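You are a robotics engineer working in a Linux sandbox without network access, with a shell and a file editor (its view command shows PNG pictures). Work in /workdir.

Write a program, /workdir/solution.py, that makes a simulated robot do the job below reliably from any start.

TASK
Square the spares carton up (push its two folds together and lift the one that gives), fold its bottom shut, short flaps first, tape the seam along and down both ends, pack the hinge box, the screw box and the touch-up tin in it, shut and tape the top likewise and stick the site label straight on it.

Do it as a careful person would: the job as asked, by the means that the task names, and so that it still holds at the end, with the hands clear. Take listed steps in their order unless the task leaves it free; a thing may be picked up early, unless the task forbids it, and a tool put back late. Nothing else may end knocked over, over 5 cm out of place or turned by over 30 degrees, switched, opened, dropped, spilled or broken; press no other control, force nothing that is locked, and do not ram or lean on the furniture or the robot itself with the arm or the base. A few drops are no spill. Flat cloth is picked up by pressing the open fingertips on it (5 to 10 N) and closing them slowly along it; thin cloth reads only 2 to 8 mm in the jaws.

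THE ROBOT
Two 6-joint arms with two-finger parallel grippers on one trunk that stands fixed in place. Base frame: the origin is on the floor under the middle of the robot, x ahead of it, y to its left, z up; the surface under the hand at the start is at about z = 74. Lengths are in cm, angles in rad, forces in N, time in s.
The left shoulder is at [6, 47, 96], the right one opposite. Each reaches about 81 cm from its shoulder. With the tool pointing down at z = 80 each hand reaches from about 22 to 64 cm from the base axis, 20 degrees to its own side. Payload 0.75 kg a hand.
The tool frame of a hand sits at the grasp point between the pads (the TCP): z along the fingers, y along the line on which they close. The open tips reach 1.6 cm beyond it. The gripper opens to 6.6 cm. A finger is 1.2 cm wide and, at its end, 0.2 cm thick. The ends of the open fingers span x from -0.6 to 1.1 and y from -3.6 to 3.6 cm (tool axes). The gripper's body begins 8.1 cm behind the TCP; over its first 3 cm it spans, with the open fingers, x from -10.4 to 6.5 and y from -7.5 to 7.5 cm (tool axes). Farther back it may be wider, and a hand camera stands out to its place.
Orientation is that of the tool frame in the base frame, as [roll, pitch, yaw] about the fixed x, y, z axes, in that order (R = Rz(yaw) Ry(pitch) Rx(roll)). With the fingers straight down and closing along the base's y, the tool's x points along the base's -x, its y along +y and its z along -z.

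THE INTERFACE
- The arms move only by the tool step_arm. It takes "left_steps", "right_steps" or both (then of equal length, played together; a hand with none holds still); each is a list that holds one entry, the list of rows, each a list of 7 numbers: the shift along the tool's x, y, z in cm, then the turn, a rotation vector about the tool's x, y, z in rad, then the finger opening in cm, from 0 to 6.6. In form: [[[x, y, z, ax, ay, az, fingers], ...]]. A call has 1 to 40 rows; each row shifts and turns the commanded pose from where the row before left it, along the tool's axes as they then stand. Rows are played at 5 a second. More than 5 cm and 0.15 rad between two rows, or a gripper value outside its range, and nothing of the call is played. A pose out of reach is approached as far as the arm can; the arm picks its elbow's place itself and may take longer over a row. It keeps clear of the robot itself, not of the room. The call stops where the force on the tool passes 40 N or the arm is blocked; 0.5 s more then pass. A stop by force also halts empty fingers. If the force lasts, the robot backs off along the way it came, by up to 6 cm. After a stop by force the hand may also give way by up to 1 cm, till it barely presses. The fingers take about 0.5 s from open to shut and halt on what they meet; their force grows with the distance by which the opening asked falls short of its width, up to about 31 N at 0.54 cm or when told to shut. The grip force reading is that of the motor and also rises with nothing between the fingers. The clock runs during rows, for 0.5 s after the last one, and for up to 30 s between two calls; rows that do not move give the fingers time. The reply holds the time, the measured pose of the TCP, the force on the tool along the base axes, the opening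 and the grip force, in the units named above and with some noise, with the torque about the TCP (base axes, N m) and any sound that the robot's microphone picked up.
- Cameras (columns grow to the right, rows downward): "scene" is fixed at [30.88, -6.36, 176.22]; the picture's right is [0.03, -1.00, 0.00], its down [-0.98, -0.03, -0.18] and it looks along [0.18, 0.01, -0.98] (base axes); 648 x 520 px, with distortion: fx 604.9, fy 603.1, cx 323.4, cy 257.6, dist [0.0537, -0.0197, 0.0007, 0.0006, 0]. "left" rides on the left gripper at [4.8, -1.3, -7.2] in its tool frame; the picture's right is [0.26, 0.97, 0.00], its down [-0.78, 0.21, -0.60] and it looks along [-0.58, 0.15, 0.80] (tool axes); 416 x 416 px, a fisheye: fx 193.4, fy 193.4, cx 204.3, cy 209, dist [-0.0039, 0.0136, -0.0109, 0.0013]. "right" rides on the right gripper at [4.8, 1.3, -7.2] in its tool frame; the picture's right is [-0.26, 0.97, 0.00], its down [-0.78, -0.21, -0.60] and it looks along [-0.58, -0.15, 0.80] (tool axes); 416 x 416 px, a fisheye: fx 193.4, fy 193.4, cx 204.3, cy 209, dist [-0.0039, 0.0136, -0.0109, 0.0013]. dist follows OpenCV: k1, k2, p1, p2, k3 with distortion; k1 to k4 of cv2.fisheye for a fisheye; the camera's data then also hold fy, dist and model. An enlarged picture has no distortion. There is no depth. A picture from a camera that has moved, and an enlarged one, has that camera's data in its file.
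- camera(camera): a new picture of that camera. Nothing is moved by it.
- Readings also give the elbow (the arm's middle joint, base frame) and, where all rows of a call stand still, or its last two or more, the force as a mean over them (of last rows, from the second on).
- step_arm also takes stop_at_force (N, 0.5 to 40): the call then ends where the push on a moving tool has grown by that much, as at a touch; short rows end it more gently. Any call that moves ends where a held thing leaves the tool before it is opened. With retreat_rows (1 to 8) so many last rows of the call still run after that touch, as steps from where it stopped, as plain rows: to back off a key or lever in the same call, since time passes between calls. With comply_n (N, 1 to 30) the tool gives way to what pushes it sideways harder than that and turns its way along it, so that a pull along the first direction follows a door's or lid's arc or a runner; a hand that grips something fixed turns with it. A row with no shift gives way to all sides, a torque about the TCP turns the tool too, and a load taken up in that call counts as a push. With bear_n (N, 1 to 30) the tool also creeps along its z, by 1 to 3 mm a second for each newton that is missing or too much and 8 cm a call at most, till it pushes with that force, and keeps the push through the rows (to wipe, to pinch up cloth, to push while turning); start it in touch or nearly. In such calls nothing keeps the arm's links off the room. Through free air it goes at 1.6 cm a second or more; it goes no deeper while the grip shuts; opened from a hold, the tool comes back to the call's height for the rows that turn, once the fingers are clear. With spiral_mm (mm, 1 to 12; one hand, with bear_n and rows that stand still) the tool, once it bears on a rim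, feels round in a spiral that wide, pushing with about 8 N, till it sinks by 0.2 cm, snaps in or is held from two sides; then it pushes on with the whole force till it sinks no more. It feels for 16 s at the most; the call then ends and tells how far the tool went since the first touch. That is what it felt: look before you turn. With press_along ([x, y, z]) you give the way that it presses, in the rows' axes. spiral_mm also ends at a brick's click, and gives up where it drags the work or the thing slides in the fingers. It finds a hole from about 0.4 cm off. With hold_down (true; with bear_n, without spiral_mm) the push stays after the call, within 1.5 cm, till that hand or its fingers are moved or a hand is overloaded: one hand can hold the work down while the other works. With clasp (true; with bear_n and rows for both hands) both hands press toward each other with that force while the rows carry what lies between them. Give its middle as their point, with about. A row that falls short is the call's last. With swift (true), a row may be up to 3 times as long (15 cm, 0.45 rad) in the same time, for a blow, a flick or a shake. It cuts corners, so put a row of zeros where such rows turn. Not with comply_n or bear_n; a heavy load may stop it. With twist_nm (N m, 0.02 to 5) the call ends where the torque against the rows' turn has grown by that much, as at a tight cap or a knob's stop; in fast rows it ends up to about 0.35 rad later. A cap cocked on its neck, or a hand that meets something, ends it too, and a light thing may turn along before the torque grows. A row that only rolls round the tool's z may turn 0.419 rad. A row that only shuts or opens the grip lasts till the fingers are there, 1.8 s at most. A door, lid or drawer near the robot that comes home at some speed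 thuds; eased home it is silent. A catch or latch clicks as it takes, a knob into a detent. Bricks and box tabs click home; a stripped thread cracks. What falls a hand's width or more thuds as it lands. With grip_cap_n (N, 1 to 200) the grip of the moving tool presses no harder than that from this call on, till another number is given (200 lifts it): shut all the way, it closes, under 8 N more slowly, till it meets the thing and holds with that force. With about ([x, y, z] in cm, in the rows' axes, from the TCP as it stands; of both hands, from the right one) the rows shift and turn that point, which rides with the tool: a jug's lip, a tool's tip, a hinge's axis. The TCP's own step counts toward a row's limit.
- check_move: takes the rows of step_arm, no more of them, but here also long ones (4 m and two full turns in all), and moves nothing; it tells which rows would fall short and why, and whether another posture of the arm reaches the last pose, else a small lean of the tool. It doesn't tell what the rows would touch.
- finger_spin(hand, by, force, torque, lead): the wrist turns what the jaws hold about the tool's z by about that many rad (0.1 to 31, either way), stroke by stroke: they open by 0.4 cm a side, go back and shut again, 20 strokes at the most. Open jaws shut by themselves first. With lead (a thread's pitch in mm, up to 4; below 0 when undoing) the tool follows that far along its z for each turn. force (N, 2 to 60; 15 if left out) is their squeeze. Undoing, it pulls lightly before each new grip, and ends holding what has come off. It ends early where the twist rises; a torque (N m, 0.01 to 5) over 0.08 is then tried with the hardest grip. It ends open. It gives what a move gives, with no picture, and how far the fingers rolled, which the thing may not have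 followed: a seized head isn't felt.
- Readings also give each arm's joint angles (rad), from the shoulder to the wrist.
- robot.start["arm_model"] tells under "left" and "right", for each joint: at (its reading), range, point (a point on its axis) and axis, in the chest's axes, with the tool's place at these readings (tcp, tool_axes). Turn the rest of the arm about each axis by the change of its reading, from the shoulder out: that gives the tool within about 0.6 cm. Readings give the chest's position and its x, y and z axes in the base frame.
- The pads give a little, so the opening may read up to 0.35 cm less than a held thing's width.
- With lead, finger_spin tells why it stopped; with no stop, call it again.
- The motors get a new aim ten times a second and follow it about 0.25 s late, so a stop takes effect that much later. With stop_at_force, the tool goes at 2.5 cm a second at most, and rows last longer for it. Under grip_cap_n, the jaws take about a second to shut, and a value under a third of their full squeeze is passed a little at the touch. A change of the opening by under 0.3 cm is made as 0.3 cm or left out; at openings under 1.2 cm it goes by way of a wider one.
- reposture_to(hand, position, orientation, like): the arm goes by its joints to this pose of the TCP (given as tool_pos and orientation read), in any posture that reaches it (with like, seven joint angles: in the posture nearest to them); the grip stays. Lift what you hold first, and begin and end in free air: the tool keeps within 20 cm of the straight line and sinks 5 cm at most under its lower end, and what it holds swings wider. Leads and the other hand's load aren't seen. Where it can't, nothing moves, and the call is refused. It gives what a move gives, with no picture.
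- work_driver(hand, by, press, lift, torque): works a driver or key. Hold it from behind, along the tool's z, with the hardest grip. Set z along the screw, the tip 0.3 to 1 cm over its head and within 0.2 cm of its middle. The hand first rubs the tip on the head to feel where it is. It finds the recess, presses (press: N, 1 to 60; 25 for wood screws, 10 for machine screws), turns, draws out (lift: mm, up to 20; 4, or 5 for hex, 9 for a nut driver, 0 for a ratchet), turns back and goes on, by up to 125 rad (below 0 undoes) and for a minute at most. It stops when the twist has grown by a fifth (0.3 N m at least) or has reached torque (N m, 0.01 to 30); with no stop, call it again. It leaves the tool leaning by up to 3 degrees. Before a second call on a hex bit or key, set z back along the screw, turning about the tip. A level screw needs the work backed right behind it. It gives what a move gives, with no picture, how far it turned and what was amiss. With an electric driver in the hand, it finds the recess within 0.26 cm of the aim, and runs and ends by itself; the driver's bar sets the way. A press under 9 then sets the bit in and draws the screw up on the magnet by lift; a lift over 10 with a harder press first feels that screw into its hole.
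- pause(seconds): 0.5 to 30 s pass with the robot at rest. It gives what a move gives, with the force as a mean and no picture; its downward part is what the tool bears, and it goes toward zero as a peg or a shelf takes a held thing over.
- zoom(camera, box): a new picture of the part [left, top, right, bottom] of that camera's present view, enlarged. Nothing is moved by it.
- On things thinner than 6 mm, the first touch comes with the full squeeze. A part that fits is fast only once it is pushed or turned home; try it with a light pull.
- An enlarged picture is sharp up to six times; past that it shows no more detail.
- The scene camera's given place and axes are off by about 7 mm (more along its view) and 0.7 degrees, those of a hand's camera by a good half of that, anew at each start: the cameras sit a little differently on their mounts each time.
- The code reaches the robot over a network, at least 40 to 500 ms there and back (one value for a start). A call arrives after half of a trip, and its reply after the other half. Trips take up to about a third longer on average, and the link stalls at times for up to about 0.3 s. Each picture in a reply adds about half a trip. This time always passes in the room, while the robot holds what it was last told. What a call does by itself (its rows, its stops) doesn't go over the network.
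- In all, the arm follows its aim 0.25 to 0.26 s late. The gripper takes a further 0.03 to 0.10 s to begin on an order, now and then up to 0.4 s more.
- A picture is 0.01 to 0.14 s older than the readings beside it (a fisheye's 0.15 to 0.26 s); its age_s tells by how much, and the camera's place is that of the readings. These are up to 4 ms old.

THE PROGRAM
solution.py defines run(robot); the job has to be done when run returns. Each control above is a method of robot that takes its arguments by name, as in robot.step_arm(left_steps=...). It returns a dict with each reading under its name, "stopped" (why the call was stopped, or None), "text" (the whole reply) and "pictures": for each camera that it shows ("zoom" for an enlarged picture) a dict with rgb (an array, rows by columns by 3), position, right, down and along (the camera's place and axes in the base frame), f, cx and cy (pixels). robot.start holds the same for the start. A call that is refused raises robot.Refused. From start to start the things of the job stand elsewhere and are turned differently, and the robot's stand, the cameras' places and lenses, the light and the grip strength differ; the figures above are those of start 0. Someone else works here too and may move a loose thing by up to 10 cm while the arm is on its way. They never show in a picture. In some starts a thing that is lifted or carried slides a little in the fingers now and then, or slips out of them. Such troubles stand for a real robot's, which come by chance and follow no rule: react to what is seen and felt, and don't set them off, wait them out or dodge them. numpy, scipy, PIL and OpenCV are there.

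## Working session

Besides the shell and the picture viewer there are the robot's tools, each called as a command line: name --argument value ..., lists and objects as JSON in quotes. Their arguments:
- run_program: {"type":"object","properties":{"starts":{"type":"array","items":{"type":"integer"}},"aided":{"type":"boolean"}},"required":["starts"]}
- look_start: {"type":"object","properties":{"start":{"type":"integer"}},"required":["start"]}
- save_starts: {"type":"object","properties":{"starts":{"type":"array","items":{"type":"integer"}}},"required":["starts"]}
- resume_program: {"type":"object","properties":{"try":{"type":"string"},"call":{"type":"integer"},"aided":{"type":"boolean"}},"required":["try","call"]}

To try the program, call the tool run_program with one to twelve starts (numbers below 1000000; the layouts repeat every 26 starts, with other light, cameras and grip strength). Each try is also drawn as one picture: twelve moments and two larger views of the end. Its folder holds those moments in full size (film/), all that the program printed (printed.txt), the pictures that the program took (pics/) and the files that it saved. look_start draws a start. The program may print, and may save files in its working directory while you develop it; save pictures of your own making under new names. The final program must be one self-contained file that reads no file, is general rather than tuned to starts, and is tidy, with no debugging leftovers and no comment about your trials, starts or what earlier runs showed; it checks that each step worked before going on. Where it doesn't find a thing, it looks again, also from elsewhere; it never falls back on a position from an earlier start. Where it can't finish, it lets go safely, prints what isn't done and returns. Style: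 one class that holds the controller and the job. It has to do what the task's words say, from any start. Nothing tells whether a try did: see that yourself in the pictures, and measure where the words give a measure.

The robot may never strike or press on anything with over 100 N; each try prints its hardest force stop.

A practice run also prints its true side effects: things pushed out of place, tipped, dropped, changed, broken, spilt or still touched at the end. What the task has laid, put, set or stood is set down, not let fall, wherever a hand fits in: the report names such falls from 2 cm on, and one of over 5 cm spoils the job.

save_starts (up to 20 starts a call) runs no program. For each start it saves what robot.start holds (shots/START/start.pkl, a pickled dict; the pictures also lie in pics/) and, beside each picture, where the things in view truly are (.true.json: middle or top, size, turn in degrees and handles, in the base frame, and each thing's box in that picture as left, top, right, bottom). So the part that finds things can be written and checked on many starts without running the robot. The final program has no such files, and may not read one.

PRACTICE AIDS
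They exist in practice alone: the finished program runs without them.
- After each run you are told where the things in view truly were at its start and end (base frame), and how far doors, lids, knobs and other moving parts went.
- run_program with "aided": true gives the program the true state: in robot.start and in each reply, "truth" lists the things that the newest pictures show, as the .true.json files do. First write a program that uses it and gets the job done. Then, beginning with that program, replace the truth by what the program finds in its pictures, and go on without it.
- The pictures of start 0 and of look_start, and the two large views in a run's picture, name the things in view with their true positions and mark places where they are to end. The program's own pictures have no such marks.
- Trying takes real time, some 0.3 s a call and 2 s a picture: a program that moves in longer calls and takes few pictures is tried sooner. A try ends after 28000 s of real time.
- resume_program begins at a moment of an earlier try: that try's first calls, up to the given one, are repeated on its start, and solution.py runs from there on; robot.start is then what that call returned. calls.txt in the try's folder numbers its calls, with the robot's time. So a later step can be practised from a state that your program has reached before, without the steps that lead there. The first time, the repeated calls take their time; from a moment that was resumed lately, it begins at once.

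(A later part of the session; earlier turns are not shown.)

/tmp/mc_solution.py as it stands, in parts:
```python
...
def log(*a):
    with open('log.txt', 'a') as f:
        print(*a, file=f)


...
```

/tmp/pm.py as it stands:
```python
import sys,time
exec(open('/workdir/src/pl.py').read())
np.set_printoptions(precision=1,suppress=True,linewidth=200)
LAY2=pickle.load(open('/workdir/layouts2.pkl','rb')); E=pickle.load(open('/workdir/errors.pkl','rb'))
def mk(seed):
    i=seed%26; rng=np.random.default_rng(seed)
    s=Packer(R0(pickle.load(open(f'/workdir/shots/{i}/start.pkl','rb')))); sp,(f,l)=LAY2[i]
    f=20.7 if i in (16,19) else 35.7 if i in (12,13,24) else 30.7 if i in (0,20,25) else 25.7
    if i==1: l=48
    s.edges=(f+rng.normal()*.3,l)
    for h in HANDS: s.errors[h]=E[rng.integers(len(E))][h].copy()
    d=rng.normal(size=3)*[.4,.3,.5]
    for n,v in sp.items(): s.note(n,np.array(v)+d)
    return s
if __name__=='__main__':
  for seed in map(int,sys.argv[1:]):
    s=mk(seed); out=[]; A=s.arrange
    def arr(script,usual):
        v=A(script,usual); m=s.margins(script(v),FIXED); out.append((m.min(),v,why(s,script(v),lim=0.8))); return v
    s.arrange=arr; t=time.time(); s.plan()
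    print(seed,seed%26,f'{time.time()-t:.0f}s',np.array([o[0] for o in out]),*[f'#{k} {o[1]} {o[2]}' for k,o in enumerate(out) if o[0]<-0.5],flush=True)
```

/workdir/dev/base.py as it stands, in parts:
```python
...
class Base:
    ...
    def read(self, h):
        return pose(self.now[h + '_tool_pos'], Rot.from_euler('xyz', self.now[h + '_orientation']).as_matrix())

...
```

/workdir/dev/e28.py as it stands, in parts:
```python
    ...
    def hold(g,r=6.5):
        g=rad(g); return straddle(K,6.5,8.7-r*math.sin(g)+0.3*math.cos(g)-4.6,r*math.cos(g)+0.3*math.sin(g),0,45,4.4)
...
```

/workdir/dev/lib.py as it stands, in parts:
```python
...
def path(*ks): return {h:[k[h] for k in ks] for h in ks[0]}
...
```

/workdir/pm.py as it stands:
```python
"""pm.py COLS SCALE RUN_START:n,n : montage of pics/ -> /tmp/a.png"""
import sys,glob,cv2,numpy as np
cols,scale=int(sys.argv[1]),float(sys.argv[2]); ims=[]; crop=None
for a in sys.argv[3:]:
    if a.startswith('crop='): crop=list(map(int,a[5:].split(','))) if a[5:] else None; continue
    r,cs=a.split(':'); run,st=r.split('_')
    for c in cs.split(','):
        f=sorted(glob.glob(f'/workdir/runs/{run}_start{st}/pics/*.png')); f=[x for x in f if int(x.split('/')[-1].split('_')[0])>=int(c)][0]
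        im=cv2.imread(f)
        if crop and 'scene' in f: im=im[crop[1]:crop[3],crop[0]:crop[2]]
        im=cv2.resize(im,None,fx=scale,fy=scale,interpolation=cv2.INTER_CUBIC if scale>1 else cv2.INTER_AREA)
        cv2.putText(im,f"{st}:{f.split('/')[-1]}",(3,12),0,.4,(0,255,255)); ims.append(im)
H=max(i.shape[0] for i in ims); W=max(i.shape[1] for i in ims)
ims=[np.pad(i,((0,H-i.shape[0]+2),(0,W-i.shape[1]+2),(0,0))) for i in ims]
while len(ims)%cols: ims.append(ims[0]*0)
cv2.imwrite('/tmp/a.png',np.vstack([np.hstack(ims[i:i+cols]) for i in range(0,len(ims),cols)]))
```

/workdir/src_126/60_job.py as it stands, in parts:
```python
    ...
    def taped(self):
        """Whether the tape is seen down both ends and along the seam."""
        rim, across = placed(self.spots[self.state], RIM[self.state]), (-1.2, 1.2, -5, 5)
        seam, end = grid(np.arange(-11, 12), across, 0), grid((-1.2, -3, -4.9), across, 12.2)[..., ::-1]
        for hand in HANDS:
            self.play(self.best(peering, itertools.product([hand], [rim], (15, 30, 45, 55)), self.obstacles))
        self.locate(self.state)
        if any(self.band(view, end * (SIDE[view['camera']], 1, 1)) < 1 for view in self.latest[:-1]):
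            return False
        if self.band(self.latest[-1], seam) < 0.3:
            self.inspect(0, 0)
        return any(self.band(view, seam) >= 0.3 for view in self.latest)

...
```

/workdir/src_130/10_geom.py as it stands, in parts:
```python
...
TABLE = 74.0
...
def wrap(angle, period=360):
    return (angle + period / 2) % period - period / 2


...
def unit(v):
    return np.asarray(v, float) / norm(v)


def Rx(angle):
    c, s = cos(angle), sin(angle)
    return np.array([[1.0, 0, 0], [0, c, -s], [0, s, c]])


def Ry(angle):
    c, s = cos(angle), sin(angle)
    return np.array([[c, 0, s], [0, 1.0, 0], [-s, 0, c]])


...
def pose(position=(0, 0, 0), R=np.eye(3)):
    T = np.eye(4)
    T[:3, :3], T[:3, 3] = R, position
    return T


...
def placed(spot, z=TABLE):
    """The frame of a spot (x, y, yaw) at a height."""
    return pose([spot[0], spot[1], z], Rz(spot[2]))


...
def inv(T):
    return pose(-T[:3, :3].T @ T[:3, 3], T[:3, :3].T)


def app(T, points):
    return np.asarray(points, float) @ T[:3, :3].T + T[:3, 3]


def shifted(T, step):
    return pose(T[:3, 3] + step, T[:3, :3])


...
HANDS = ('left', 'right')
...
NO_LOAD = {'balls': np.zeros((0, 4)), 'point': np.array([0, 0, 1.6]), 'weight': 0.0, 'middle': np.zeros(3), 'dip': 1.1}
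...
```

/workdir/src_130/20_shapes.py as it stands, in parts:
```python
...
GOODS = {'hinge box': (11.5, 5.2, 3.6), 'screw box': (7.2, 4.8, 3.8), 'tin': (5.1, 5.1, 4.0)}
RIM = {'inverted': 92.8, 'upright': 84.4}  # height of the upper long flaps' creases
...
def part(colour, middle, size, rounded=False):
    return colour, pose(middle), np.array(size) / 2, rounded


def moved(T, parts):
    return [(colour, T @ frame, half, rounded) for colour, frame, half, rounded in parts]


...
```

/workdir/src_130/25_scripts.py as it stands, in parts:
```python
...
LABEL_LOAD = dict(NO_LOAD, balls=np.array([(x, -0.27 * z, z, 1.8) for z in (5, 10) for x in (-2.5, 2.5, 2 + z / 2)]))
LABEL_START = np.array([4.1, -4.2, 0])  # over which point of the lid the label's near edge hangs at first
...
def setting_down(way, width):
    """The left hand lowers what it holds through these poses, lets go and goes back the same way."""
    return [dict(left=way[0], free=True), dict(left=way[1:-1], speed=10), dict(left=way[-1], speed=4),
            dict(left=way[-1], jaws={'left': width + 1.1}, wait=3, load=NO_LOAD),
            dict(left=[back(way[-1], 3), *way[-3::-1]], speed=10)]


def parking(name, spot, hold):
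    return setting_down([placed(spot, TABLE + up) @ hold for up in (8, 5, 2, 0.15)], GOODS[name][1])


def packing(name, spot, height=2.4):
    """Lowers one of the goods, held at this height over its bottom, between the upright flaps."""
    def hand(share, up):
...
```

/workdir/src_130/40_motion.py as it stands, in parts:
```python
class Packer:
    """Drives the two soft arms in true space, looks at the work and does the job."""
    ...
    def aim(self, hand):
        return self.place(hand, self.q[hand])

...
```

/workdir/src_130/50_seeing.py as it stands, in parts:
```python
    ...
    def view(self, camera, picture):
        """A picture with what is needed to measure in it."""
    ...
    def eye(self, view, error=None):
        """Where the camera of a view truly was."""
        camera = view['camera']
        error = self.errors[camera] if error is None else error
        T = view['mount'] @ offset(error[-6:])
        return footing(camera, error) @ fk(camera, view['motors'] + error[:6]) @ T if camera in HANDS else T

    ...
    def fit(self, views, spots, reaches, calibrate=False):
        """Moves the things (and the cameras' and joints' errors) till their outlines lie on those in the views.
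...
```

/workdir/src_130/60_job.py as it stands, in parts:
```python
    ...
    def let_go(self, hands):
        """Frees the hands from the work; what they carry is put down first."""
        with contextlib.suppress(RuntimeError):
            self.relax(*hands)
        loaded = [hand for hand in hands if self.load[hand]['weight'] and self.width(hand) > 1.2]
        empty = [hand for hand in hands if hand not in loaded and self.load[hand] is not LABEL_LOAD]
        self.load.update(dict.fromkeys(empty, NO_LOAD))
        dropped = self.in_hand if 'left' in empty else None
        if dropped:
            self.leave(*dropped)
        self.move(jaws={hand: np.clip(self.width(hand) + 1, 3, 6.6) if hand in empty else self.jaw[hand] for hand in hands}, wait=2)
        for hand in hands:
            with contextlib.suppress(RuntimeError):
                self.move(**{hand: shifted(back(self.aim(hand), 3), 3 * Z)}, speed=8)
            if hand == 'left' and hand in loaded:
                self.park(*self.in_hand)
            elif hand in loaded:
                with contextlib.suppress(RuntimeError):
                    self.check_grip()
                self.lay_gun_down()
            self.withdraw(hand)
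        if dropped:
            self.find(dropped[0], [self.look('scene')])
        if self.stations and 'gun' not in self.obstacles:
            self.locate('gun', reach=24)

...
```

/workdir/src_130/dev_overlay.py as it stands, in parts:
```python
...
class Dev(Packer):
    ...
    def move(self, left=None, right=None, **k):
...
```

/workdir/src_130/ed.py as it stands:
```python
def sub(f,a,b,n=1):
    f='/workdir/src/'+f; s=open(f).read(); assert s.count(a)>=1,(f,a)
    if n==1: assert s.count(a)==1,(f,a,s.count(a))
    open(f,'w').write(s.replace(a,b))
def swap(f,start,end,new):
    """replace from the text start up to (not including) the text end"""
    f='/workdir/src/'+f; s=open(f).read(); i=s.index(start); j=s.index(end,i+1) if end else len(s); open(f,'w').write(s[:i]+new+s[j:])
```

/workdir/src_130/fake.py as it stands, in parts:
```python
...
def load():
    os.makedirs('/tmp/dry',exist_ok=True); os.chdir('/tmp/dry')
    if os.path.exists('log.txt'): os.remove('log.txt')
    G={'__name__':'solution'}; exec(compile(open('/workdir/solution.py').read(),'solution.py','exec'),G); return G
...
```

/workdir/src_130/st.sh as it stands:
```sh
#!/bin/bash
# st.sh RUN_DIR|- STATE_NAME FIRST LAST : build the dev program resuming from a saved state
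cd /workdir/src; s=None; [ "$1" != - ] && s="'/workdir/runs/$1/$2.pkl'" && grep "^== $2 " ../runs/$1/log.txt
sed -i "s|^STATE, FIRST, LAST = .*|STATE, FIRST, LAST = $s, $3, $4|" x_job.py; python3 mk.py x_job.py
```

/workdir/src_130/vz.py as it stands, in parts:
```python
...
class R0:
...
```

```bash
cd /workdir; for d in $(ls -d runs/1[0-9][0-9]_start* runs/09[0-9]_start* | awk -F'start' '$2%26==10'); do echo $d; [ -f $d/log.txt ] && grep -A14 "#### 2 " $d/log.txt | grep "pick\|put" | cut -c1-150; done; sed -n 1,110p src/dev_overlay.py
```

```text
runs/099_start36
[51] pick:1768 L p[45.1  6.7 86.1] e[-0.1 -0.2  0.2] F[-7. 10.  0.] w6.59
[52] pick:1768 L p[45.3  6.9 81.3] e[ 0.1  0.  -0.1] F[ 1. -1.  2.] w6.59
[54] pick:1769 L p[45.3  7.  81.7] e[0.2 0.1 0.3] F[ 4. -6. -3.] w6.59
[55] pick:1769 L p[45.   7.1 76.7] e[-0.2  0.2 -0.2] F[-4.  6.  6.] w6.59
[56] pick:1769 L p[45.   7.  76.7] e[-0.1  0.1 -0.3] F[-4.  6.  6.] w5.65
[57] pick:1774 L p[44.9  6.7 85. ] e[-0.2 -0.2  0.1] F[ 1. -0. -5.] w5.21
[58] put:1783 L p[51.2 28.8 84. ] e[-0.1 -0.1 -0.2] F[ 7. -4. -6.] w5.21
[59] put:1783 L p[51.4 29.1 78.3] e[0.1 0.2 0.1] F[ 1. -1.  1.] w5.14
[60] put:1783 L p[51.5 29.  76.9] e[0.1 0.1 0.6] F[-7.  3. 13.] w5.12
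[61] put:1792 L p[51.2 29.1 76.2] e[-0.1  0.2 -0.2] F[-3.  1.  2.] w6.3
[62] put:1792 L p[51.5 28.7 84.4] e[ 0.1 -0.2  0.3] F[ 1. -1. -3.] w6.3
runs/101_start36
[51] pick:1780 L p[45.4  6.8 86. ] e[ 0.2 -0.1  0. ] F[-6.  8.  0.] w6.59
[52] pick:1780 L p[45.1  6.8 81.4] e[-0.1 -0.1 -0. ] F[ 2. -1.  2.] w6.59
[54] pick:1781 L p[45.1  6.8 81.7] e[-0.  -0.1  0.3] F[ 5. -7. -3.] w6.59
[55] pick:1781 L p[45.1  7.1 76.7] e[-0.1  0.2 -0.3] F[-9. 12.  6.] w6.59
[56] pick:1781 L p[45.1  7.  76.6] e[-0.   0.1 -0.4] F[-1. -1.  4.] w5.69
[57] pick:1786 L p[45.1  6.8 85.2] e[-0.  -0.1  0.3] F[  7. -11.  -4.] w5.19
[58] put:1795 L p[51.4 29.  83.8] e[ 0.2  0.2 -0.2] F[ 1. -1. -0.] w5.17
[59] put:1795 L p[51.3 28.9 78.3] e[0.  0.  0.2] F[ 1. -1.  1.] w5.12
[60] put:1795 L p[51.4 28.8 76.9] e[ 0.1 -0.   0.7] F[-5.  2. 12.] w5.12
[61] put:1804 L p[51.3 28.9 76.3] e[-0.   0.   0.1] F[-1.  1.  3.] w6.32
[62] put:1804 L p[51.3 28.6 84.4] e[ 0.  -0.2  0.4] F[-0.  1. -4.] w6.32
runs/104_start36
[51] pick:1768 L p[45.   6.8 86.1] e[-0.2 -0.1  0.1] F[-7. 10.  0.] w6.59
[52] pick:1768 L p[45.4  6.9 81.4] e[ 0.2 -0.  -0.1] F[ 0. -1.  1.] w6.59
[54] pick:1769 L p[45.3  7.  81.7] e[0.1 0.  0.3] F[  8. -12.  -3.] w6.59
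[55] pick:1769 L p[45.   7.1 76.7] e[-0.2  0.1 -0.2] F[-2.  1.  5.] w6.59
[56] pick:1769 L p[45.   7.  76.6] e[-0.1  0.1 -0.3] F[ 4. -6. 10.] w5.67
[57] pick:1774 L p[44.9  6.8 85. ] e[-0.2 -0.2  0.1] F[ 1. -1. -5.] w5.14
[58] put:1783 L p[51.3 28.9 83.8] e[-0.  -0.  -0.3] F[ 2. -0. -0.] w5.1
[59] put:1783 L p[51.3 28.9 78.4] e[ 0.  -0.   0.3] F[-0. -0.  2.] w5.12
[60] put:1783 L p[51.5 28.8 77. ] e[ 0.2 -0.1  0.7] F[-3.  1. 10.] w5.12
[61] put:1792 L p[51.3 28.8 76.4] e[ 0.  -0.   0.1] F[-1. -0.  2.] w6.3
[62] put:1792 L p[51.4 28.8 84.5] e[ 0.1 -0.1  0.3] F[-0. -0. -4.] w6.3
runs/110_start140
[51] pick:1768 L p[44.9  6.9 86. ] e[-0.4  0.2  0. ] F[-6.  8.  0.] w6.59
[52] pick:1768 L p[45.7  6.5 81.3] e[ 0.4 -0.3 -0.2] F[ 1. -1.  2.] w6.59
[54] pick:1769 L p[45.4  6.9 81.8] e[ 0.1 -0.1  0.4] F[  8. -10.  -1.] w6.59
[55] pick:1769 L p[45.1  7.1 76.7] e[0. 0. 0.] F[-1.  0.  4.] w6.59
TROUBLE a move ended early: stopped in row 3 (left hand): the force on the tool changed by as much as was asked; the commanded pose now lies on the ro
runs/122_start6042
runs/131_start194048
runs/132_start194048
runs/133_start194048

# ================================================================ development overlay
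import os, pickle, sys, time
np.set_printoptions(precision=2, suppress=True, linewidth=220)


def log(*a):
    with open('log.txt', 'a') as f:
        print(*a, file=f)


class Dev(Packer):
    TRACE = ()
    share = []

    def __init__(self, robot, state=None):
        self.calls, self.things, self.stage = 0, {}, ''
        if state:
            self.robot = robot
            self.__dict__.update(pickle.load(open(state, 'rb'))); self.errors['known'] = np.zeros(6); self.heard = []
            self.load = {h: NO_LOAD if not len(l['balls']) else l if l['weight'] else LABEL_LOAD for h, l in self.load.items()}
            self.__dict__.setdefault('planned', {}); self.__dict__.setdefault('rest', dict.fromkeys(HANDS, REST)); self.obstacles.update(STAND)
            self.latest = []; self.__dict__.setdefault('parked', []); self.__dict__.setdefault('random', np.random.default_rng(0)); self.__dict__.setdefault('possible', ()); self.__dict__.setdefault('in_hand', None); self.__dict__.setdefault('state', [n for n in CARTON if n in self.spots][-1])
        else:
            super().__init__(robot)
            self.truths(robot.start)
        self.number = -1

    def save(self, name):
        d = {k: v for k, v in self.__dict__.items() if k not in ('robot', 'script', 'latest')}
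        d['now'] = {k: v for k, v in self.now.items() if k != 'pictures'}
        pickle.dump(d, open(name + '.pkl', 'wb'))
        log(f'== {name} call {self.calls} t {self.now["time"]:.0f}')

    def truths(self, r):
        for t in r.get('truth', []):
            self.things[t['name'].replace('spares carton ', '')] = dict(t, call=self.calls)

    def where(self):
        f, out = sys._getframe(2), []
        while f:
            if f.f_code.co_name not in ('call', 'move', 'travel', 'grip', 'relax', 'where', 'run', 'look', 'looks', '<listcomp>', 'wrapped', 'play', 'approach', 'withdraw', '<module>', '<lambda>') and 'solution' in f.f_code.co_filename:
                out.append(f'{f.f_code.co_name}:{f.f_lineno}')
            f = f.f_back
        return out[0] if out else ''

    def call(self, name, **k):
        self.calls += 1
        r = super().call(name, **k)
        self.truths(r)
        if name in ('camera', 'zoom'):
            for cam, p in r['pictures'].items():
                os.makedirs('dump', exist_ok=True)
                pickle.dump(dict(pic=p, src=k['camera'], now={a: v for a, v in self.now.items() if a != 'pictures'}, things=self.things, errors=self.errors,
                                 grey=self.grey, spots=self.spots, where=self.where(), calls=self.calls), open(f'dump/{self.calls:04d}_{k["camera"]}.pkl', 'wb'))
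        else:
            extra = [l for l in r['text'].split('\n') if l and not l.startswith(('left_', 'right_', 'time', 'chest', 'left joints', 'right joints', 'stops so far'))]
            if extra:
                log('  NOTE', self.calls, ' | '.join(extra)[:230])
        return r

    def play(self, script, first=0, last=None):
        w = self.why(script)
        if w and w != self.__dict__.get('script'): log('  tight', self.where(), w)
        self.script = w
        super().play(script, first, last)

    def report(self, e):
        import traceback
        log('TROUBLE', e, [(t.name, t.lineno) for t in traceback.extract_tb(getattr(e, '__traceback__', None)) if t.name not in ('attempt', 'move', 'play')])
        self.call('camera', camera='scene'); self.angles()
        self.mishaps = self.__dict__.get('mishaps', []) + [(self.number, str(e)[:30])]
        if self.mishaps.count(self.mishaps[-1]) > 2: log('FAILED repeatedly'); raise KeyboardInterrupt

    def confirm(self, colour, points, complaint):
        maps, weights = self.overhead(self.latest, np.array([points]), [colour])
        log('  confirm', colour, ''.join('-' if w < .3 else str(min(9, int(m * 10))) for m, w in zip(maps[colour][0], weights.sum(axis=0)[0])))
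        super().confirm(colour, points, complaint)

    def seam(self, view, rim):
        r = super().seam(view, rim); log('  seam', view['camera'], np.round(r, 2)); return r

    def label_error(self, name, place, views):
        self.share = []
        try: e = super().label_error(name, place, views)
        finally: log('  label shares', np.round([s[name] for s in self.share], 2))
        t, c = self.things.get('site label'), self.things.get('inside')
        log('  label', name, e.round(1), 'true yaw', t and c and round(wrap(t['yaw'] + 90 - c['yaw'], 180), 1))
        return e

    def attempt(self, step, check, hands=HANDS, tries=5):
        name = '_'.join([step.func.__name__, step.args[0].split()[0]]) if hasattr(step, 'func') else step.__name__
        if hands != HANDS:
            self.save(f'{self.number}t')
            return super().attempt(step, check, hands, tries)
        self.number += 1
        if self.number < FIRST: return
        if self.number >= LAST: raise KeyboardInterrupt
        import resource; log(f'#### {self.number} {name} t={self.now["time"]:.0f} cpu={time.process_time():.0f} mem={resource.getrusage(resource.RUSAGE_SELF).ru_maxrss // 1024}')
        try: super().attempt(step, check, hands, tries)
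        except Exception as e:
            self.report(e); log('FAILED', name); raise
        self.angles(); self.save(str(self.number + 1))
        if name == 'plan': log(self.edges, self.stations)

    def band(self, view, points):
        maps, weights = self.overhead([view], app(placed(self.spots[self.state], RIM[self.state]), points), ['rosy']); w = weights[0].min(axis=1)
        log('  band', view['camera'], points[0, 0, 0], *[f'{1000 * c:.0f}' if k > .4 else '-' for c, k in zip(maps['rosy'] @ (.5, .5, -.5, -.5), w)], 'w', w.min().round(1))
        return super().band(view, points)
```

```bash
cd /workdir/src; cat > /tmp/e.py <<'EOF'
from ed import *
sub('25_scripts.py','''def parking(name, spot, hold):
    return setting_down([placed(spot, TABLE + up) @ hold for up in (8, 5, 2, 0.15)], GOODS[name][1])
''','''def parking(name, spot, hold):
    """Sets one of the goods on the table. Held well off its middle, it may hang from the pads; coming in aslant lays it flat again."""
    heavy_end = -np.sign(hold[0, 3]) * (abs(hold[0, 3]) > 1) * X
    way = [placed(spot) @ pose(aside * heavy_end + up * Z) @ hold for aside, up in ((9, 8), (9, 6), (5, 5), (1.2, 2), (0, 0.15))]
    return setting_down(way, GOODS[name][1])
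''')
sub('60_job.py','''                with contextlib.suppress(RuntimeError):
                    self.let_go(HANDS)
                return
''','''                for hand in HANDS:
                    with contextlib.suppress(RuntimeError):
                        self.give_up(hand)
                return
''')
sub('60_job.py','''    def attempt(self, step, check,''','''    def give_up(self, hand):
        """Frees a hand for good; what it cannot put in its place, it lowers till it touches and leaves there."""
        with contextlib.suppress(RuntimeError):
            self.let_go([hand])
        if self.load[hand]['weight']:
            with contextlib.suppress(RuntimeError):
                self.move(**{hand: shifted(self.aim(hand), (TABLE + 2.4 - self.aim(hand)[2, 3]) * Z)}, stop_at_force=18)
            self.load[hand] = NO_LOAD
            self.let_go([hand])

    def attempt(self, step, check,''')
EOF
PYTHONPATH=. python3 /tmp/e.py; sed -n 110,175p dev_overlay.py; ./st.sh - - 0 3; cd ..; ls runs/131_start701233/pics | grep png | tail -18 | tr '\n' ' '
```

```text
    def why(b, script, lim=0.6):
        out = {}
        def put(k, v):
            if v < lim: out[k] = min(out.get(k, 9), round(float(v), 1))
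        post, _, _ = b.trace(script)
        for h in HANDS:
            q = None; jaw = b.jaw[h]; load = b.load[h]
            for n, st in enumerate(script):
                jaw = st.get('jaws', {}).get(h, jaw); ps = st.get(h, [])
                for T in [ps] if isinstance(ps, np.ndarray) else ps:
                    load = st.get('load', load); T = inv(footing(h, b.errors[h])) @ T
                    if st.get('free') or q is None:
                        q = post[n] if st.get('free') else b.q[h]; sg = np.sign(q[4])
                    q, r = ik_near(h, T, q); put(f'{h[0]}{n}reach', r + .3); put(f'{h[0]}{n}strength', strength(h, q, load['weight'])); m = q - b.errors[h][:6]; d = np.minimum(m - LIMITS[:, 0], LIMITS[:, 1] - m)
                    put(f'{h[0]}{n}j{d.argmin()+1}', 25 * d.min()); put(f'{h[0]}{n}sing', 4.3 * min(sg * q[4], sg * m[4]))
                    B = b.balls(h, q, jaw, load)
                    for o in FIXED:
                        if o in b.obstacles and not (o == 'gun' and any('load' in s and s['load']['weight'] > 3 for s in script)) and not (o == 'label' and any(s.get('load') is LABEL_LOAD for s in script)): g = gaps(B, b.obstacles[o]); put(f'{h[0]}{n}{o}#{g.argmin()}', g.min() + lim)
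        for n, st in enumerate(script):
            if 'passes' in st:
                for o in (*FIXED, *GOODS):
                    if o in b.obstacles: put(f'c{n}{o}', gap(np.column_stack([st['passes'], 0 * st['passes'][:, 0] + st.get('sway', 0)]), b.obstacles[o]) + lim)
            if 'rests' in st: put(f'rest{n}', st['rests'][:, 0].min() - b.edges[0] + 3.5 + lim)
        return ' '.join(f'{k}={v if k[-1] in "hg" or k[-2] == "j" else round(v - lim, 1)}' for k, v in out.items())

    def move(self, left=None, right=None, **k):
        try:
            super().move(left, right, **k)
        finally:
            out = [f'[{self.calls}] {self.where()}']
            for h, g in zip(HANDS, (left, right)):
                if g is not None or h in (k.get('jaws') or {}) or h in (k.get('push') or {}):
                    M = self.tool(h)
                    out.append(f"{h[0].upper()} p{M[:3, 3].round(1)} e{(M[:3, 3] - self.aim(h)[:3, 3]).round(1)} F{np.round(self.now[h + '_force'])} w{self.width(h)}")
            if self.load['right']['weight'] > 3 and right is not None:
                st = 'upright' if 'upright' in self.spots else 'inverted'; K = inv(placed(self.spots[st], RIM[st]))
                G = K @ self.tool('right') @ inv(self.grip_on_gun)
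                out.append(f"roller {app(G, ROLLER).round(1)} aim {app(K @ self.aim('right') @ inv(self.grip_on_gun), ROLLER).round(1)} s{math.degrees(math.atan2(-G[2, 0], -G[0, 0])):.0f}")
            log(*out)
            with open('fric.txt', 'a') as f:
                for h, g in zip(HANDS, (left, right)):
                    if g is not None:
                        m = self.motors(h); print(h[0], self.where().split(':')[0], self.calls, round(norm(self.push[h]), 1), self.load[h]['weight'], k.get('speed', 18), *m.round(3), *self.trail[h].round(2), *(1000 * (m - ik_near(h, self.sent[h], m)[0])).round(1), file=f)
        if self.where().split(':')[0] in self.TRACE:
            if self.load['right']['weight'] > 3: right is not None and self.true_roller()
            else: self.call('camera', camera='scene'); self.angles()

    def true_spot(self, name):
        T = self.things
        if name in RIM and 'inside' in T:
            t = T['inside']; f = 'bottom' if name == 'inverted' else 'top'
            return np.array([*t['top'][:2], self.spots[name][2] + wrap(t['yaw'] - self.spots[name][2], 180), T['left wall']['now']]
                            + [T.get(f'{w} {f} flap', {}).get('now', np.nan) for w in ('left', 'right', 'front', 'back')])
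        k, dy = {'flat': ('spares carton', 90), 'lying': ('spares carton', 90), 'hinge box': ('hinge box', 0), 'screw box': ('screw box', 90), 'tin': ('touch-up tin', 0),
                 'gun': ('red tape gun', 0), 'label': ('site label', 90)}.get(name, (None, 0))
        if k in T:
            return np.array([*T[k]['centre'][:2], wrap(T[k]['yaw'] + dy)] + ([T['left wall']['now']] if name == 'lying' else []), float)

    def fit(self, views, spots, reaches, calibrate=False):
        r = super().fit(views, spots, reaches, calibrate)
        if not isinstance(self.share, list): self.share = []
        self.share.append(r[1])
        return r

    def find(self, name, views, *a, **k):
495_left.png 496_right.png 497_scene.png 501_right.png 502_scene.png 507_scene.png 509_left.png 510_scene.png 517_right.png 518_scene.png 520_right.png 521_scene.png 523_right.png 524_scene.png 526_right.png 527_scene.png 541_right.png 542_scene.png 
```

run_program --starts '[194048]' --aided true

```text
start 194048: the program ran to its end; ended at 135 s after 63 calls; force stops 0; side effects: none; picture: runs/134_start194048/film.png
truly, at the start (base frame, cm): hinge box middle [45.1, 8.9, 75.8], turned 98.0 degrees; spares carton inside top [40.5, -11.5, 82.8], turned -90.0 degrees; screw box middle [38.4, 25.3, 75.9], turned -87.0 degrees; touch-up tin middle [28.6, 16.1, 76.0], turned -62.0 degrees; site label middle [55.5, 13.0, 81.5], turned -90.0 degrees; spares carton left bottom flap middle [36.0, -8.0, 74.9], turned to 0.0 degrees (shut 90.0, open 0.0); spares carton front bottom flap middle [35.6, -11.5, 74.2], turned to 0.0 degrees (shut 90.0, open 0.0); spares carton left wall middle [45.0, -8.0, 74.9], turned to 2.0 degrees (shut 90.0, open 0.0); label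 feeder middle [58.1, 13.0, 77.7], turned -90.0 degrees; spares carton back bottom flap middle [35.6, -28.5, 75.2], turned to 0.0 degrees (shut 90.0, open 0.0); spares carton left top flap middle [54.0, -8.0, 74.9], turned to 0.0 degrees (shut 90.0, open 0.0); spares carton back wall middle [45.0, -28.5, 75.2], turned to 178.0 degrees (shut 90.0, open 0.0); spares carton front top flap middle [54.4, -11.5, 74.2], turned to 0.0 degrees (shut 90.0, open 0.0)
truly, at the end (base frame, cm): hinge box middle [54.2, 28.6, 75.8], turned 2.0 degrees; spares carton inside top [40.5, -11.5, 82.8], turned -90.0 degrees; screw box middle [38.4, 25.3, 75.9], turned -87.0 degrees; touch-up tin middle [28.6, 16.1, 76.0], turned -62.0 degrees; site label middle [55.5, 13.0, 81.5], turned -90.0 degrees; label feeder middle [58.1, 13.0, 77.7], turned -90.0 degrees; spares carton left top flap middle [54.0, -8.0, 74.9], turned to 0.0 degrees (shut 90.0, open 0.0); spares carton back bottom flap middle [35.6, -28.5, 75.2], turned to 0.0 degrees (shut 90.0, open 0.0); red tape gun middle [45.9, -53.3, 76.9], turned 5.0 degrees; spares carton left wall middle [45.0, -8.0, 74.9], turned to 2.0 degrees (shut 90.0, open 0.0); spares carton back wall middle [45.0, -28.5, 75.2], turned to 178.0 degrees (shut 90.0, open 0.0); spares carton front top flap middle [54.4, -11.5, 74.2], turned to 0.0 degrees (shut 90.0, open 0.0); spares carton left bottom flap middle [36.0, -8.0, 74.9], turned to 0.0 degrees (shut 90.0, open 0.0); spares carton back top flap middle [54.4, -28.5, 75.2], turned to 0.0 degrees (shut 90.0, open 0.0)
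truly, parts that move: spares carton left bottom flap turns from 90 (shut) to 0 (open) degrees: 0 at the start, 0 to 0 on the way, 0 at the end; spares carton front bottom flap turns from 90 (shut) to 0 (open) degrees: 0 at the start, 0 to 0 on the way, 0 at the end; spares carton left wall turns from 90 (shut) to 0 (open) degrees: 2 at the start, 2 to 2 on the way, 2 at the end; spares carton back bottom flap turns from 90 (shut) to 0 (open) degrees: 0 at the start, 0 to 0 on the way, 0 at the end; spares carton left top flap turns from 90 (shut) to 0 (open) degrees: 0 at the start, 0 to 0 on the way, 0 at the end; spares carton back wall turns from 90 (shut) to 0 (open) degrees: 178 at the start, 178 to 178 on the way, 178 at the end; spares carton front top flap turns from 90 (shut) to 0 (open) degrees: 0 at the start, 0 to 0 on the way, 0 at the end; spares carton back top flap turns from 90 (shut) to 0 (open) degrees: 0 at the start, 0 to 0 on the way, 0 at the end
```

```bash
cd /workdir; grep -A24 "#### 2 " runs/134_start194048/log.txt | cut -c1-150; python3 pm.py 4 0.8 crop=150,120,470,440 131_701233:501,502,507,509,510,517,518,520,521,523,524,526,527,541,542
```

```text
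#### 2 make_room t=98 cpu=10 mem=219
[51] pick:1813 L p[45.4  7.4 85.5] e[ 0.1  0.4 -0.4] F[-7. 10.  1.] w6.6
[52] pick:1813 L p[45.6  6.9 81.2] e[ 0.2 -0.1 -0.2] F[-0.  2.  2.] w6.6
  find hinge box  share [0.7 0.7] [45.2  9.2 98.4] true [45.1  8.9 98. ]
[54] pick:1814 L p[45.5  6.8 81.5] e[ 0.2 -0.1  0. ] F[-7. 10.  1.] w6.6
[55] pick:1814 L p[45.1  6.9 77. ] e[-0.2  0.   0. ] F[-1.  1.  2.] w6.6
[56] pick:1814 L p[45.2  7.  76.9] e[-0.1  0.  -0. ] F[ 1. -2.  4.] w5.61
[57] pick:1819 L p[45.2  6.7 85.5] e[-0.1 -0.2  0.5] F[ 1. -2. -4.] w5.45
[58] put:1828 L p[60.7 28.8 84.2] e[ 0.2 -0.1 -0.2] F[ 1. -0.  0.] w5.38
[59] put:1828 L p[52.5 28.5 78.8] e[-0.2 -0.3  0.4] F[ 8. -3. -5.] w5.38
[60] put:1828 L p[51.7 28.8 77.1] e[0.2 0.  0.5] F[3. 0. 5.] w5.22
[61] put:1837 L p[51.2 28.6 76.7] e[-0.3 -0.3  0.1] F[ 1. -0.  1.] w6.33
[62] put:1837 L p[60.2 28.7 84.9] e[-0.3 -0.2  0.4] F[ 0.  0. -3.] w6.33
  find hinge box  share [0.76 0.76] [54.2 29.2  2.6] true [54.2 28.6  2. ]
       T bbf=0 lbf=0 btf=0 ftf=0 ltf=0 bw=178 lw=2 | inside [40.5, -11.5, 82.8] y-90.0 tNone
== 3 call 63 t 134
```

View /tmp/a.png

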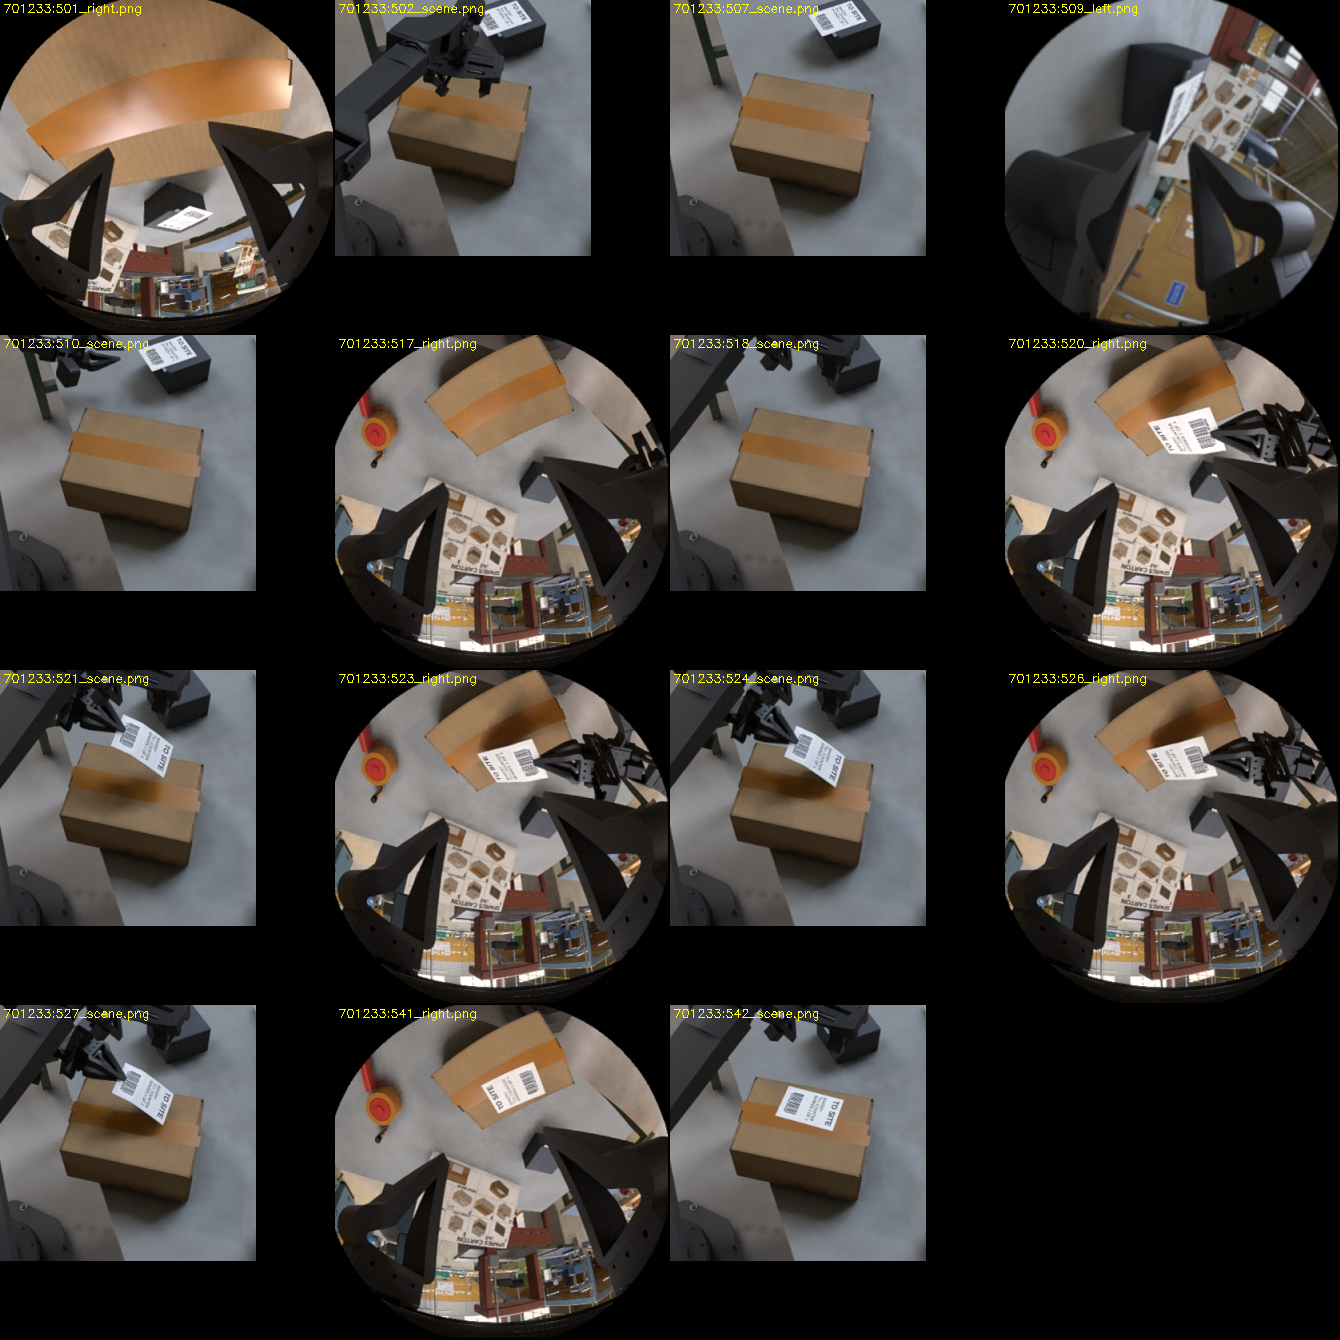

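```bash
cd /workdir/src; cat > /tmp/lb.py <<'EOF'
exec(open('/workdir/src/vz.py').read())
import re
base_shape=shape; base_spread=spread
MODE=0
def shape(name,spot):
    if name!='hanging label' or MODE==0: return base_shape(name,spot)
    F=placed(spot,RIM['upright']+7.8)
    if MODE==1: return moved(F@pose(R=Ry(spot[3])),[part('plain',(5.7,0,0),(11.4,7.6,0.02))])
    if MODE==2: return moved(F@pose(R=Ry(spot[3])@Rx(spot[4]/3)),[part('plain',(5.7,0,0),(11.4,7.6,0.02))])
rows=[]
for d in sorted(glob.glob('/workdir/runs/1[12][0-9]_start*')):
    if not os.path.exists(d+'/log.txt') or not os.path.exists(d+'/dump'): continue
    L=open(d+'/log.txt').read(); m=re.findall(r'label stuck label \[(.*)\] true yaw (\S+)',L)
    if not m or m[-1][1]=='None': continue
    ds=[pickle.load(open(f,'rb')) for f in sorted(glob.glob(d+'/dump/*.pkl'))[-12:]]; ds=[x for x in ds if x['where'].startswith('lay_label')]
    if not ds: continue
    ds=[x for x in ds if x['calls']>=ds[-1]['calls']-1]
    b=Packer(R0(ds[0]['now'])); b.errors=ds[0]['errors']; b.grey=ds[0]['grey']; b.spots=ds[-1]['spots']; b.load['left']=LABEL_LOAD; vs=[]
    for x in ds: b.now=x['now']; vs.append(b.view(x['src'],x['pic']))
    c=b.spots['upright']; fr=placed(c)@pose(LABEL_START); out=[]; ex=[]
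    for MODE,more in ((0,[]),(1,[35]),(2,[35,0])):
        sp,sh=b.fit(vs,{'hanging label':np.r_[fr[:2,3],c[2]+180,more]},(2,1.2,.7,.4,.3)); v=sp['hanging label']; out.append(wrap(v[2]-c[2]-180)); ex+=[*v[3:],sh['hanging label']]
    side=[round(float(unit(app(inv(fr),b.eye(v)[:3,3])-18*Z)[1]),2) for v in vs]
    st=float(m[-1][0].split()[-1]); rows.append([float(m[-1][1]),st,*out]); print(d[14:],np.round(rows[-1],1),np.round(ex,1),side)
R=np.array(rows); print('true',R[:,0].mean(),R[:,0].std()); D=R[:,:1]-R[:,1:]; print(D.mean(0),D.std(0),np.abs(D).max(0))
EOF
python3 /tmp/lb.py
```

```text
110_start130 [-2.  -1.7  0.3 -3.  -3.2] [ 0.5 30.8  0.7 30.8  1.1  0.7] [0.5, 0.17]
110_start131 [ 0.  -0.5  0.  -0.  -0.1] [ 0.5 31.7  0.7 31.7 -0.1  0.7] [0.41, 0.04]
110_start132 [-1.  -1.5 -0.9 -1.8 -2. ] [ 0.6 32.4  0.7 32.2 -2.5  0.6] [0.38, 0.03]
110_start133 [1.  0.9 1.  1.9 1.8] [ 0.7 29.3  0.9 29.  -5.1  0.9] [0.44, -0.26]
110_start134 [1.  1.1 0.7 1.3 1.2] [ 0.7 31.   1.  31.  -1.9  1. ] [0.41, -0.21]
110_start135 [ 1.  -0.5  0.2 -0.   0.1] [ 0.7 33.7  0.7 33.7  1.7  0.7] [0.32, 0.16]
110_start137 [-2.  -4.7 -2.3 -4.1 -3.5] [ 0.6 33.1  0.6 33.1  3.8  0.6] [0.44, 0.38]
110_start138 [ 0.  -0.4  0.7 -0.4 -0.6] [ 0.8 32.   1.  31.7 -3.7  1. ] [0.41, -0.02]
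110_start139 [-1.  -1.3 -0.2 -1.3 -1.4] [ 0.5 30.7  0.6 30.7 -0.3  0.6] [0.39, 0.23]
110_start140 [1.  0.6 0.4 0.4 0.4] [ 0.8 31.5  1.  31.4 -0.1  1. ] [0.4, -0.07]
115_start142 [1.  0.5 0.3 0.5 0.7] [ 0.9 33.2  1.  33.2  1.2  1. ] [0.44, -0.11]
115_start143 [-1.  -0.1 -0.   0.2  0.1] [ 0.8 31.8  1.  31.8 -1.8  1. ] [0.42, -0.12]
115_start144 [-1.  -1.   2.1 -0.9 -0.9] [ 0.4 31.4  0.7 31.4  0.4  0.7] [0.43, 0.24]
115_start145 [1.  0.9 0.7 0.6 0.7] [ 0.6 33.8  0.6 33.6 -0.7  0.6] [0.36, 0.13]
115_start146 [-1.  -0.9 -1.  -1.  -1. ] [ 0.7 34.5  0.7 34.5 -2.9  0.7] [0.25, 0.01]
115_start147 [ 0.  -0.9  0.8 -0.2 -0.1] [ 0.4 32.   0.7 32.   0.6  0.7] [0.43, 0.34]
115_start148 [2.  1.3 1.6 1.5 1.3] [ 0.8 32.5  1.  32.4 -2.5  1. ] [0.43, -0.01]
115_start149 [-1.  -0.7 -1.  -0.5 -1.2] [ 0.6 32.8  0.6 32.7 -3.9  0.6] [0.33, 0.18]
115_start150 [-1.  -0.8 -0.  -1.5 -0.3] [ 0.7 34.2  0.7 33.9  4.8  0.7] [0.49, 0.3]
115_start151 [0.  0.4 1.8 1.2 1.4] [ 0.6 32.7  0.7 32.7  3.2  0.7] [0.32, 0.02]
115_start152 [ 1.   0.8 -0.   0.9  0.3] [ 0.7 31.9  1.  32.  -5.1  1. ] [0.41, -0.27]
115_start153 [1.  0.5 1.8 0.9 1.4] [ 0.6 32.8  0.7 32.7  5.1  0.7] [0.25, 0.77]
121_start154 [-2.  -2.  -1.3 -2.2 -2. ] [ 0.5 31.4  0.7 31.4  1.5  0.7] [0.39, 0.16]
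121_start155 [1.  0.7 0.2 0.6 0.6] [ 0.8 32.2  1.  31.8 -0.1  1. ] [0.4, -0.06]
121_start156 [-1.  -0.5  0.4 -0.3 -0.3] [ 0.5 32.3  0.7 32.3  0.2  0.7] [0.41, 0.01]
121_start157 [-1.  -0.6  0.3 -0.2 -0.3] [ 0.6 31.9  0.8 31.9 -0.4  0.8] [0.41, -0.01]
121_start158 [1.  0.4 2.  0.4 0.4] [ 0.5 32.3  0.7 32.3  0.3  0.7] [0.39, 0.24]
121_start159 [1.  0.7 0.2 0.6 0.6] [ 0.8 31.1  1.  31.1  0.3  1. ] [0.44, -0.09]
121_start160 [ 1.   0.5 -0.2  0.6  0.8] [ 0.8 31.6  1.  31.6  1.2  1. ] [0.4, -0.25]
121_start161 [-1.  -0.4  0.4 -0.3 -0.3] [ 0.6 32.8  0.8 32.9 -0.1  0.8] [0.32, 0.16]
121_start162 [ 0.  -1.1  0.  -0.8 -0.6] [ 0.6 32.6  0.6 32.6  1.7  0.6] [0.4, 0.43]
121_start163 [ 1.  -0.9  1.3 -0.7 -0.6] [ 0.5 31.2  0.7 31.2  0.7  0.7] [0.42, 0.09]
121_start164 [ 0.  -1.2 -0.7 -1.5 -1.6] [ 0.6 32.   0.9 32.  -0.7  0.9] [0.41, -0.01]
121_start165 [-2.  -0.9 -0.8 -1.7 -1.6] [ 0.5 32.5  0.6 32.5  2.1  0.6] [0.35, 0.15]
126_start19915 [0.  0.3 0.2 1.3 0.8] [ 0.9 31.2  1.  31.3 -4.5  1. ] [0.39, -0.2]
126_start23604 [ 0.   0.2 -0.5 -0.2 -0.5] [ 0.8 32.1  1.  32.2 -3.6  1. ] [0.42, -0.11]
126_start27048 [ 0.  -1.1  0.5 -0.6 -0.3] [ 0.5 32.8  0.7 32.8  2.7  0.7] [0.42, 0.35]
126_start27717 [-2.  -1.6 -0.8 -1.8 -1.8] [ 0.6 32.5  0.6 32.5  0.1  0.6] [0.44, 0.65]
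126_start3594 [-1.  -1.4 -1.2 -1.5 -1.5] [ 0.5 32.4  0.7 32.4 -0.1  0.7] [0.42, 0.63]
126_start38690 [1.  2.  0.6 1.1 1.1] [ 0.8 31.2  1.  31.2 -0.3  1. ] [0.36, -0.07]
126_start43989 [ 0.  -0.3 -0.2 -0.  -0. ] [ 0.9 32.1  1.  32.1 -0.2  1. ] [0.23, -0.1]
126_start50109 [-1.  -1.  -0.1 -1.1 -1.1] [ 0.6 31.9  0.7 31.9  0.2  0.7] [0.42, 0.04]
126_start56971 [ 0.  -0.2  1.6  0.3  0.6] [ 0.6 32.   0.7 32.   3.2  0.7] [0.32, 0.35]
126_start74051 [-1.   0.3 -0.4 -0.1 -0.4] [ 0.7 31.2  1.  31.2 -2.6  1. ] [0.35, -0.17]
129_start342350 [ 0.  -0.4  1.5  0.6  0.9] [ 0.5 32.2  0.7 32.2  3.2  0.7] [0.4, 0.15]
129_start41941 [ 0.   0.4 -0.3  0.5  0.1] [ 0.8 31.4  1.  31.4 -3.6  1. ] [0.44, -0.19]
129_start445927 [ 0.  -0.5 -0.9 -0.8 -0.9] [ 0.5 31.1  0.7 31.1 -0.4  0.7] [0.42, 0.0]
129_start501954 [-1.  -2.1  0.1 -1.1 -0.9] [ 0.5 31.2  0.6 31.2  2.5  0.6] [0.43, 0.25]
129_start540097 [ 2.   0.9  0.1 -0.7 -0.5] [ 0.5 32.9  0.6 32.9  1.8  0.6] [0.42, 0.31]
129_start594523 [-1.  -1.7  0.5 -0.5  0.2] [ 0.6 32.8  0.6 32.8  4.   0.6] [0.4, 0.43]
129_start668850 [-1.  -1.  -0.9 -1.2 -0.9] [ 0.6 33.2  0.6 33.2  2.   0.6] [0.41, 0.28]
129_start742127 [ 0.  -0.6 -0.1 -0.  -0.6] [ 0.6 31.4  0.7 31.3 -3.6  0.7] [0.4, -0.03]
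129_start756058 [-2.  -2.3 -0.6 -2.2 -1.9] [ 0.6 32.4  0.7 32.3  2.7  0.6] [0.39, 0.36]
129_start759440 [ 0.  -1.6  0.5 -0.7 -0.5] [ 0.6 32.4  0.7 32.4  2.   0.7] [0.41, 0.23]
129_start779953 [ 0.   0.   1.5 -0.3 -0. ] [ 0.5 31.7  0.7 31.7  2.4  0.7] [0.31, 0.27]
true -0.18181818181818182 1.0460472628103654
[ 0.27 -0.37  0.18  0.14] [0.73 0.97 0.77 0.75] [2.7  3.14 2.74 2.53]
```

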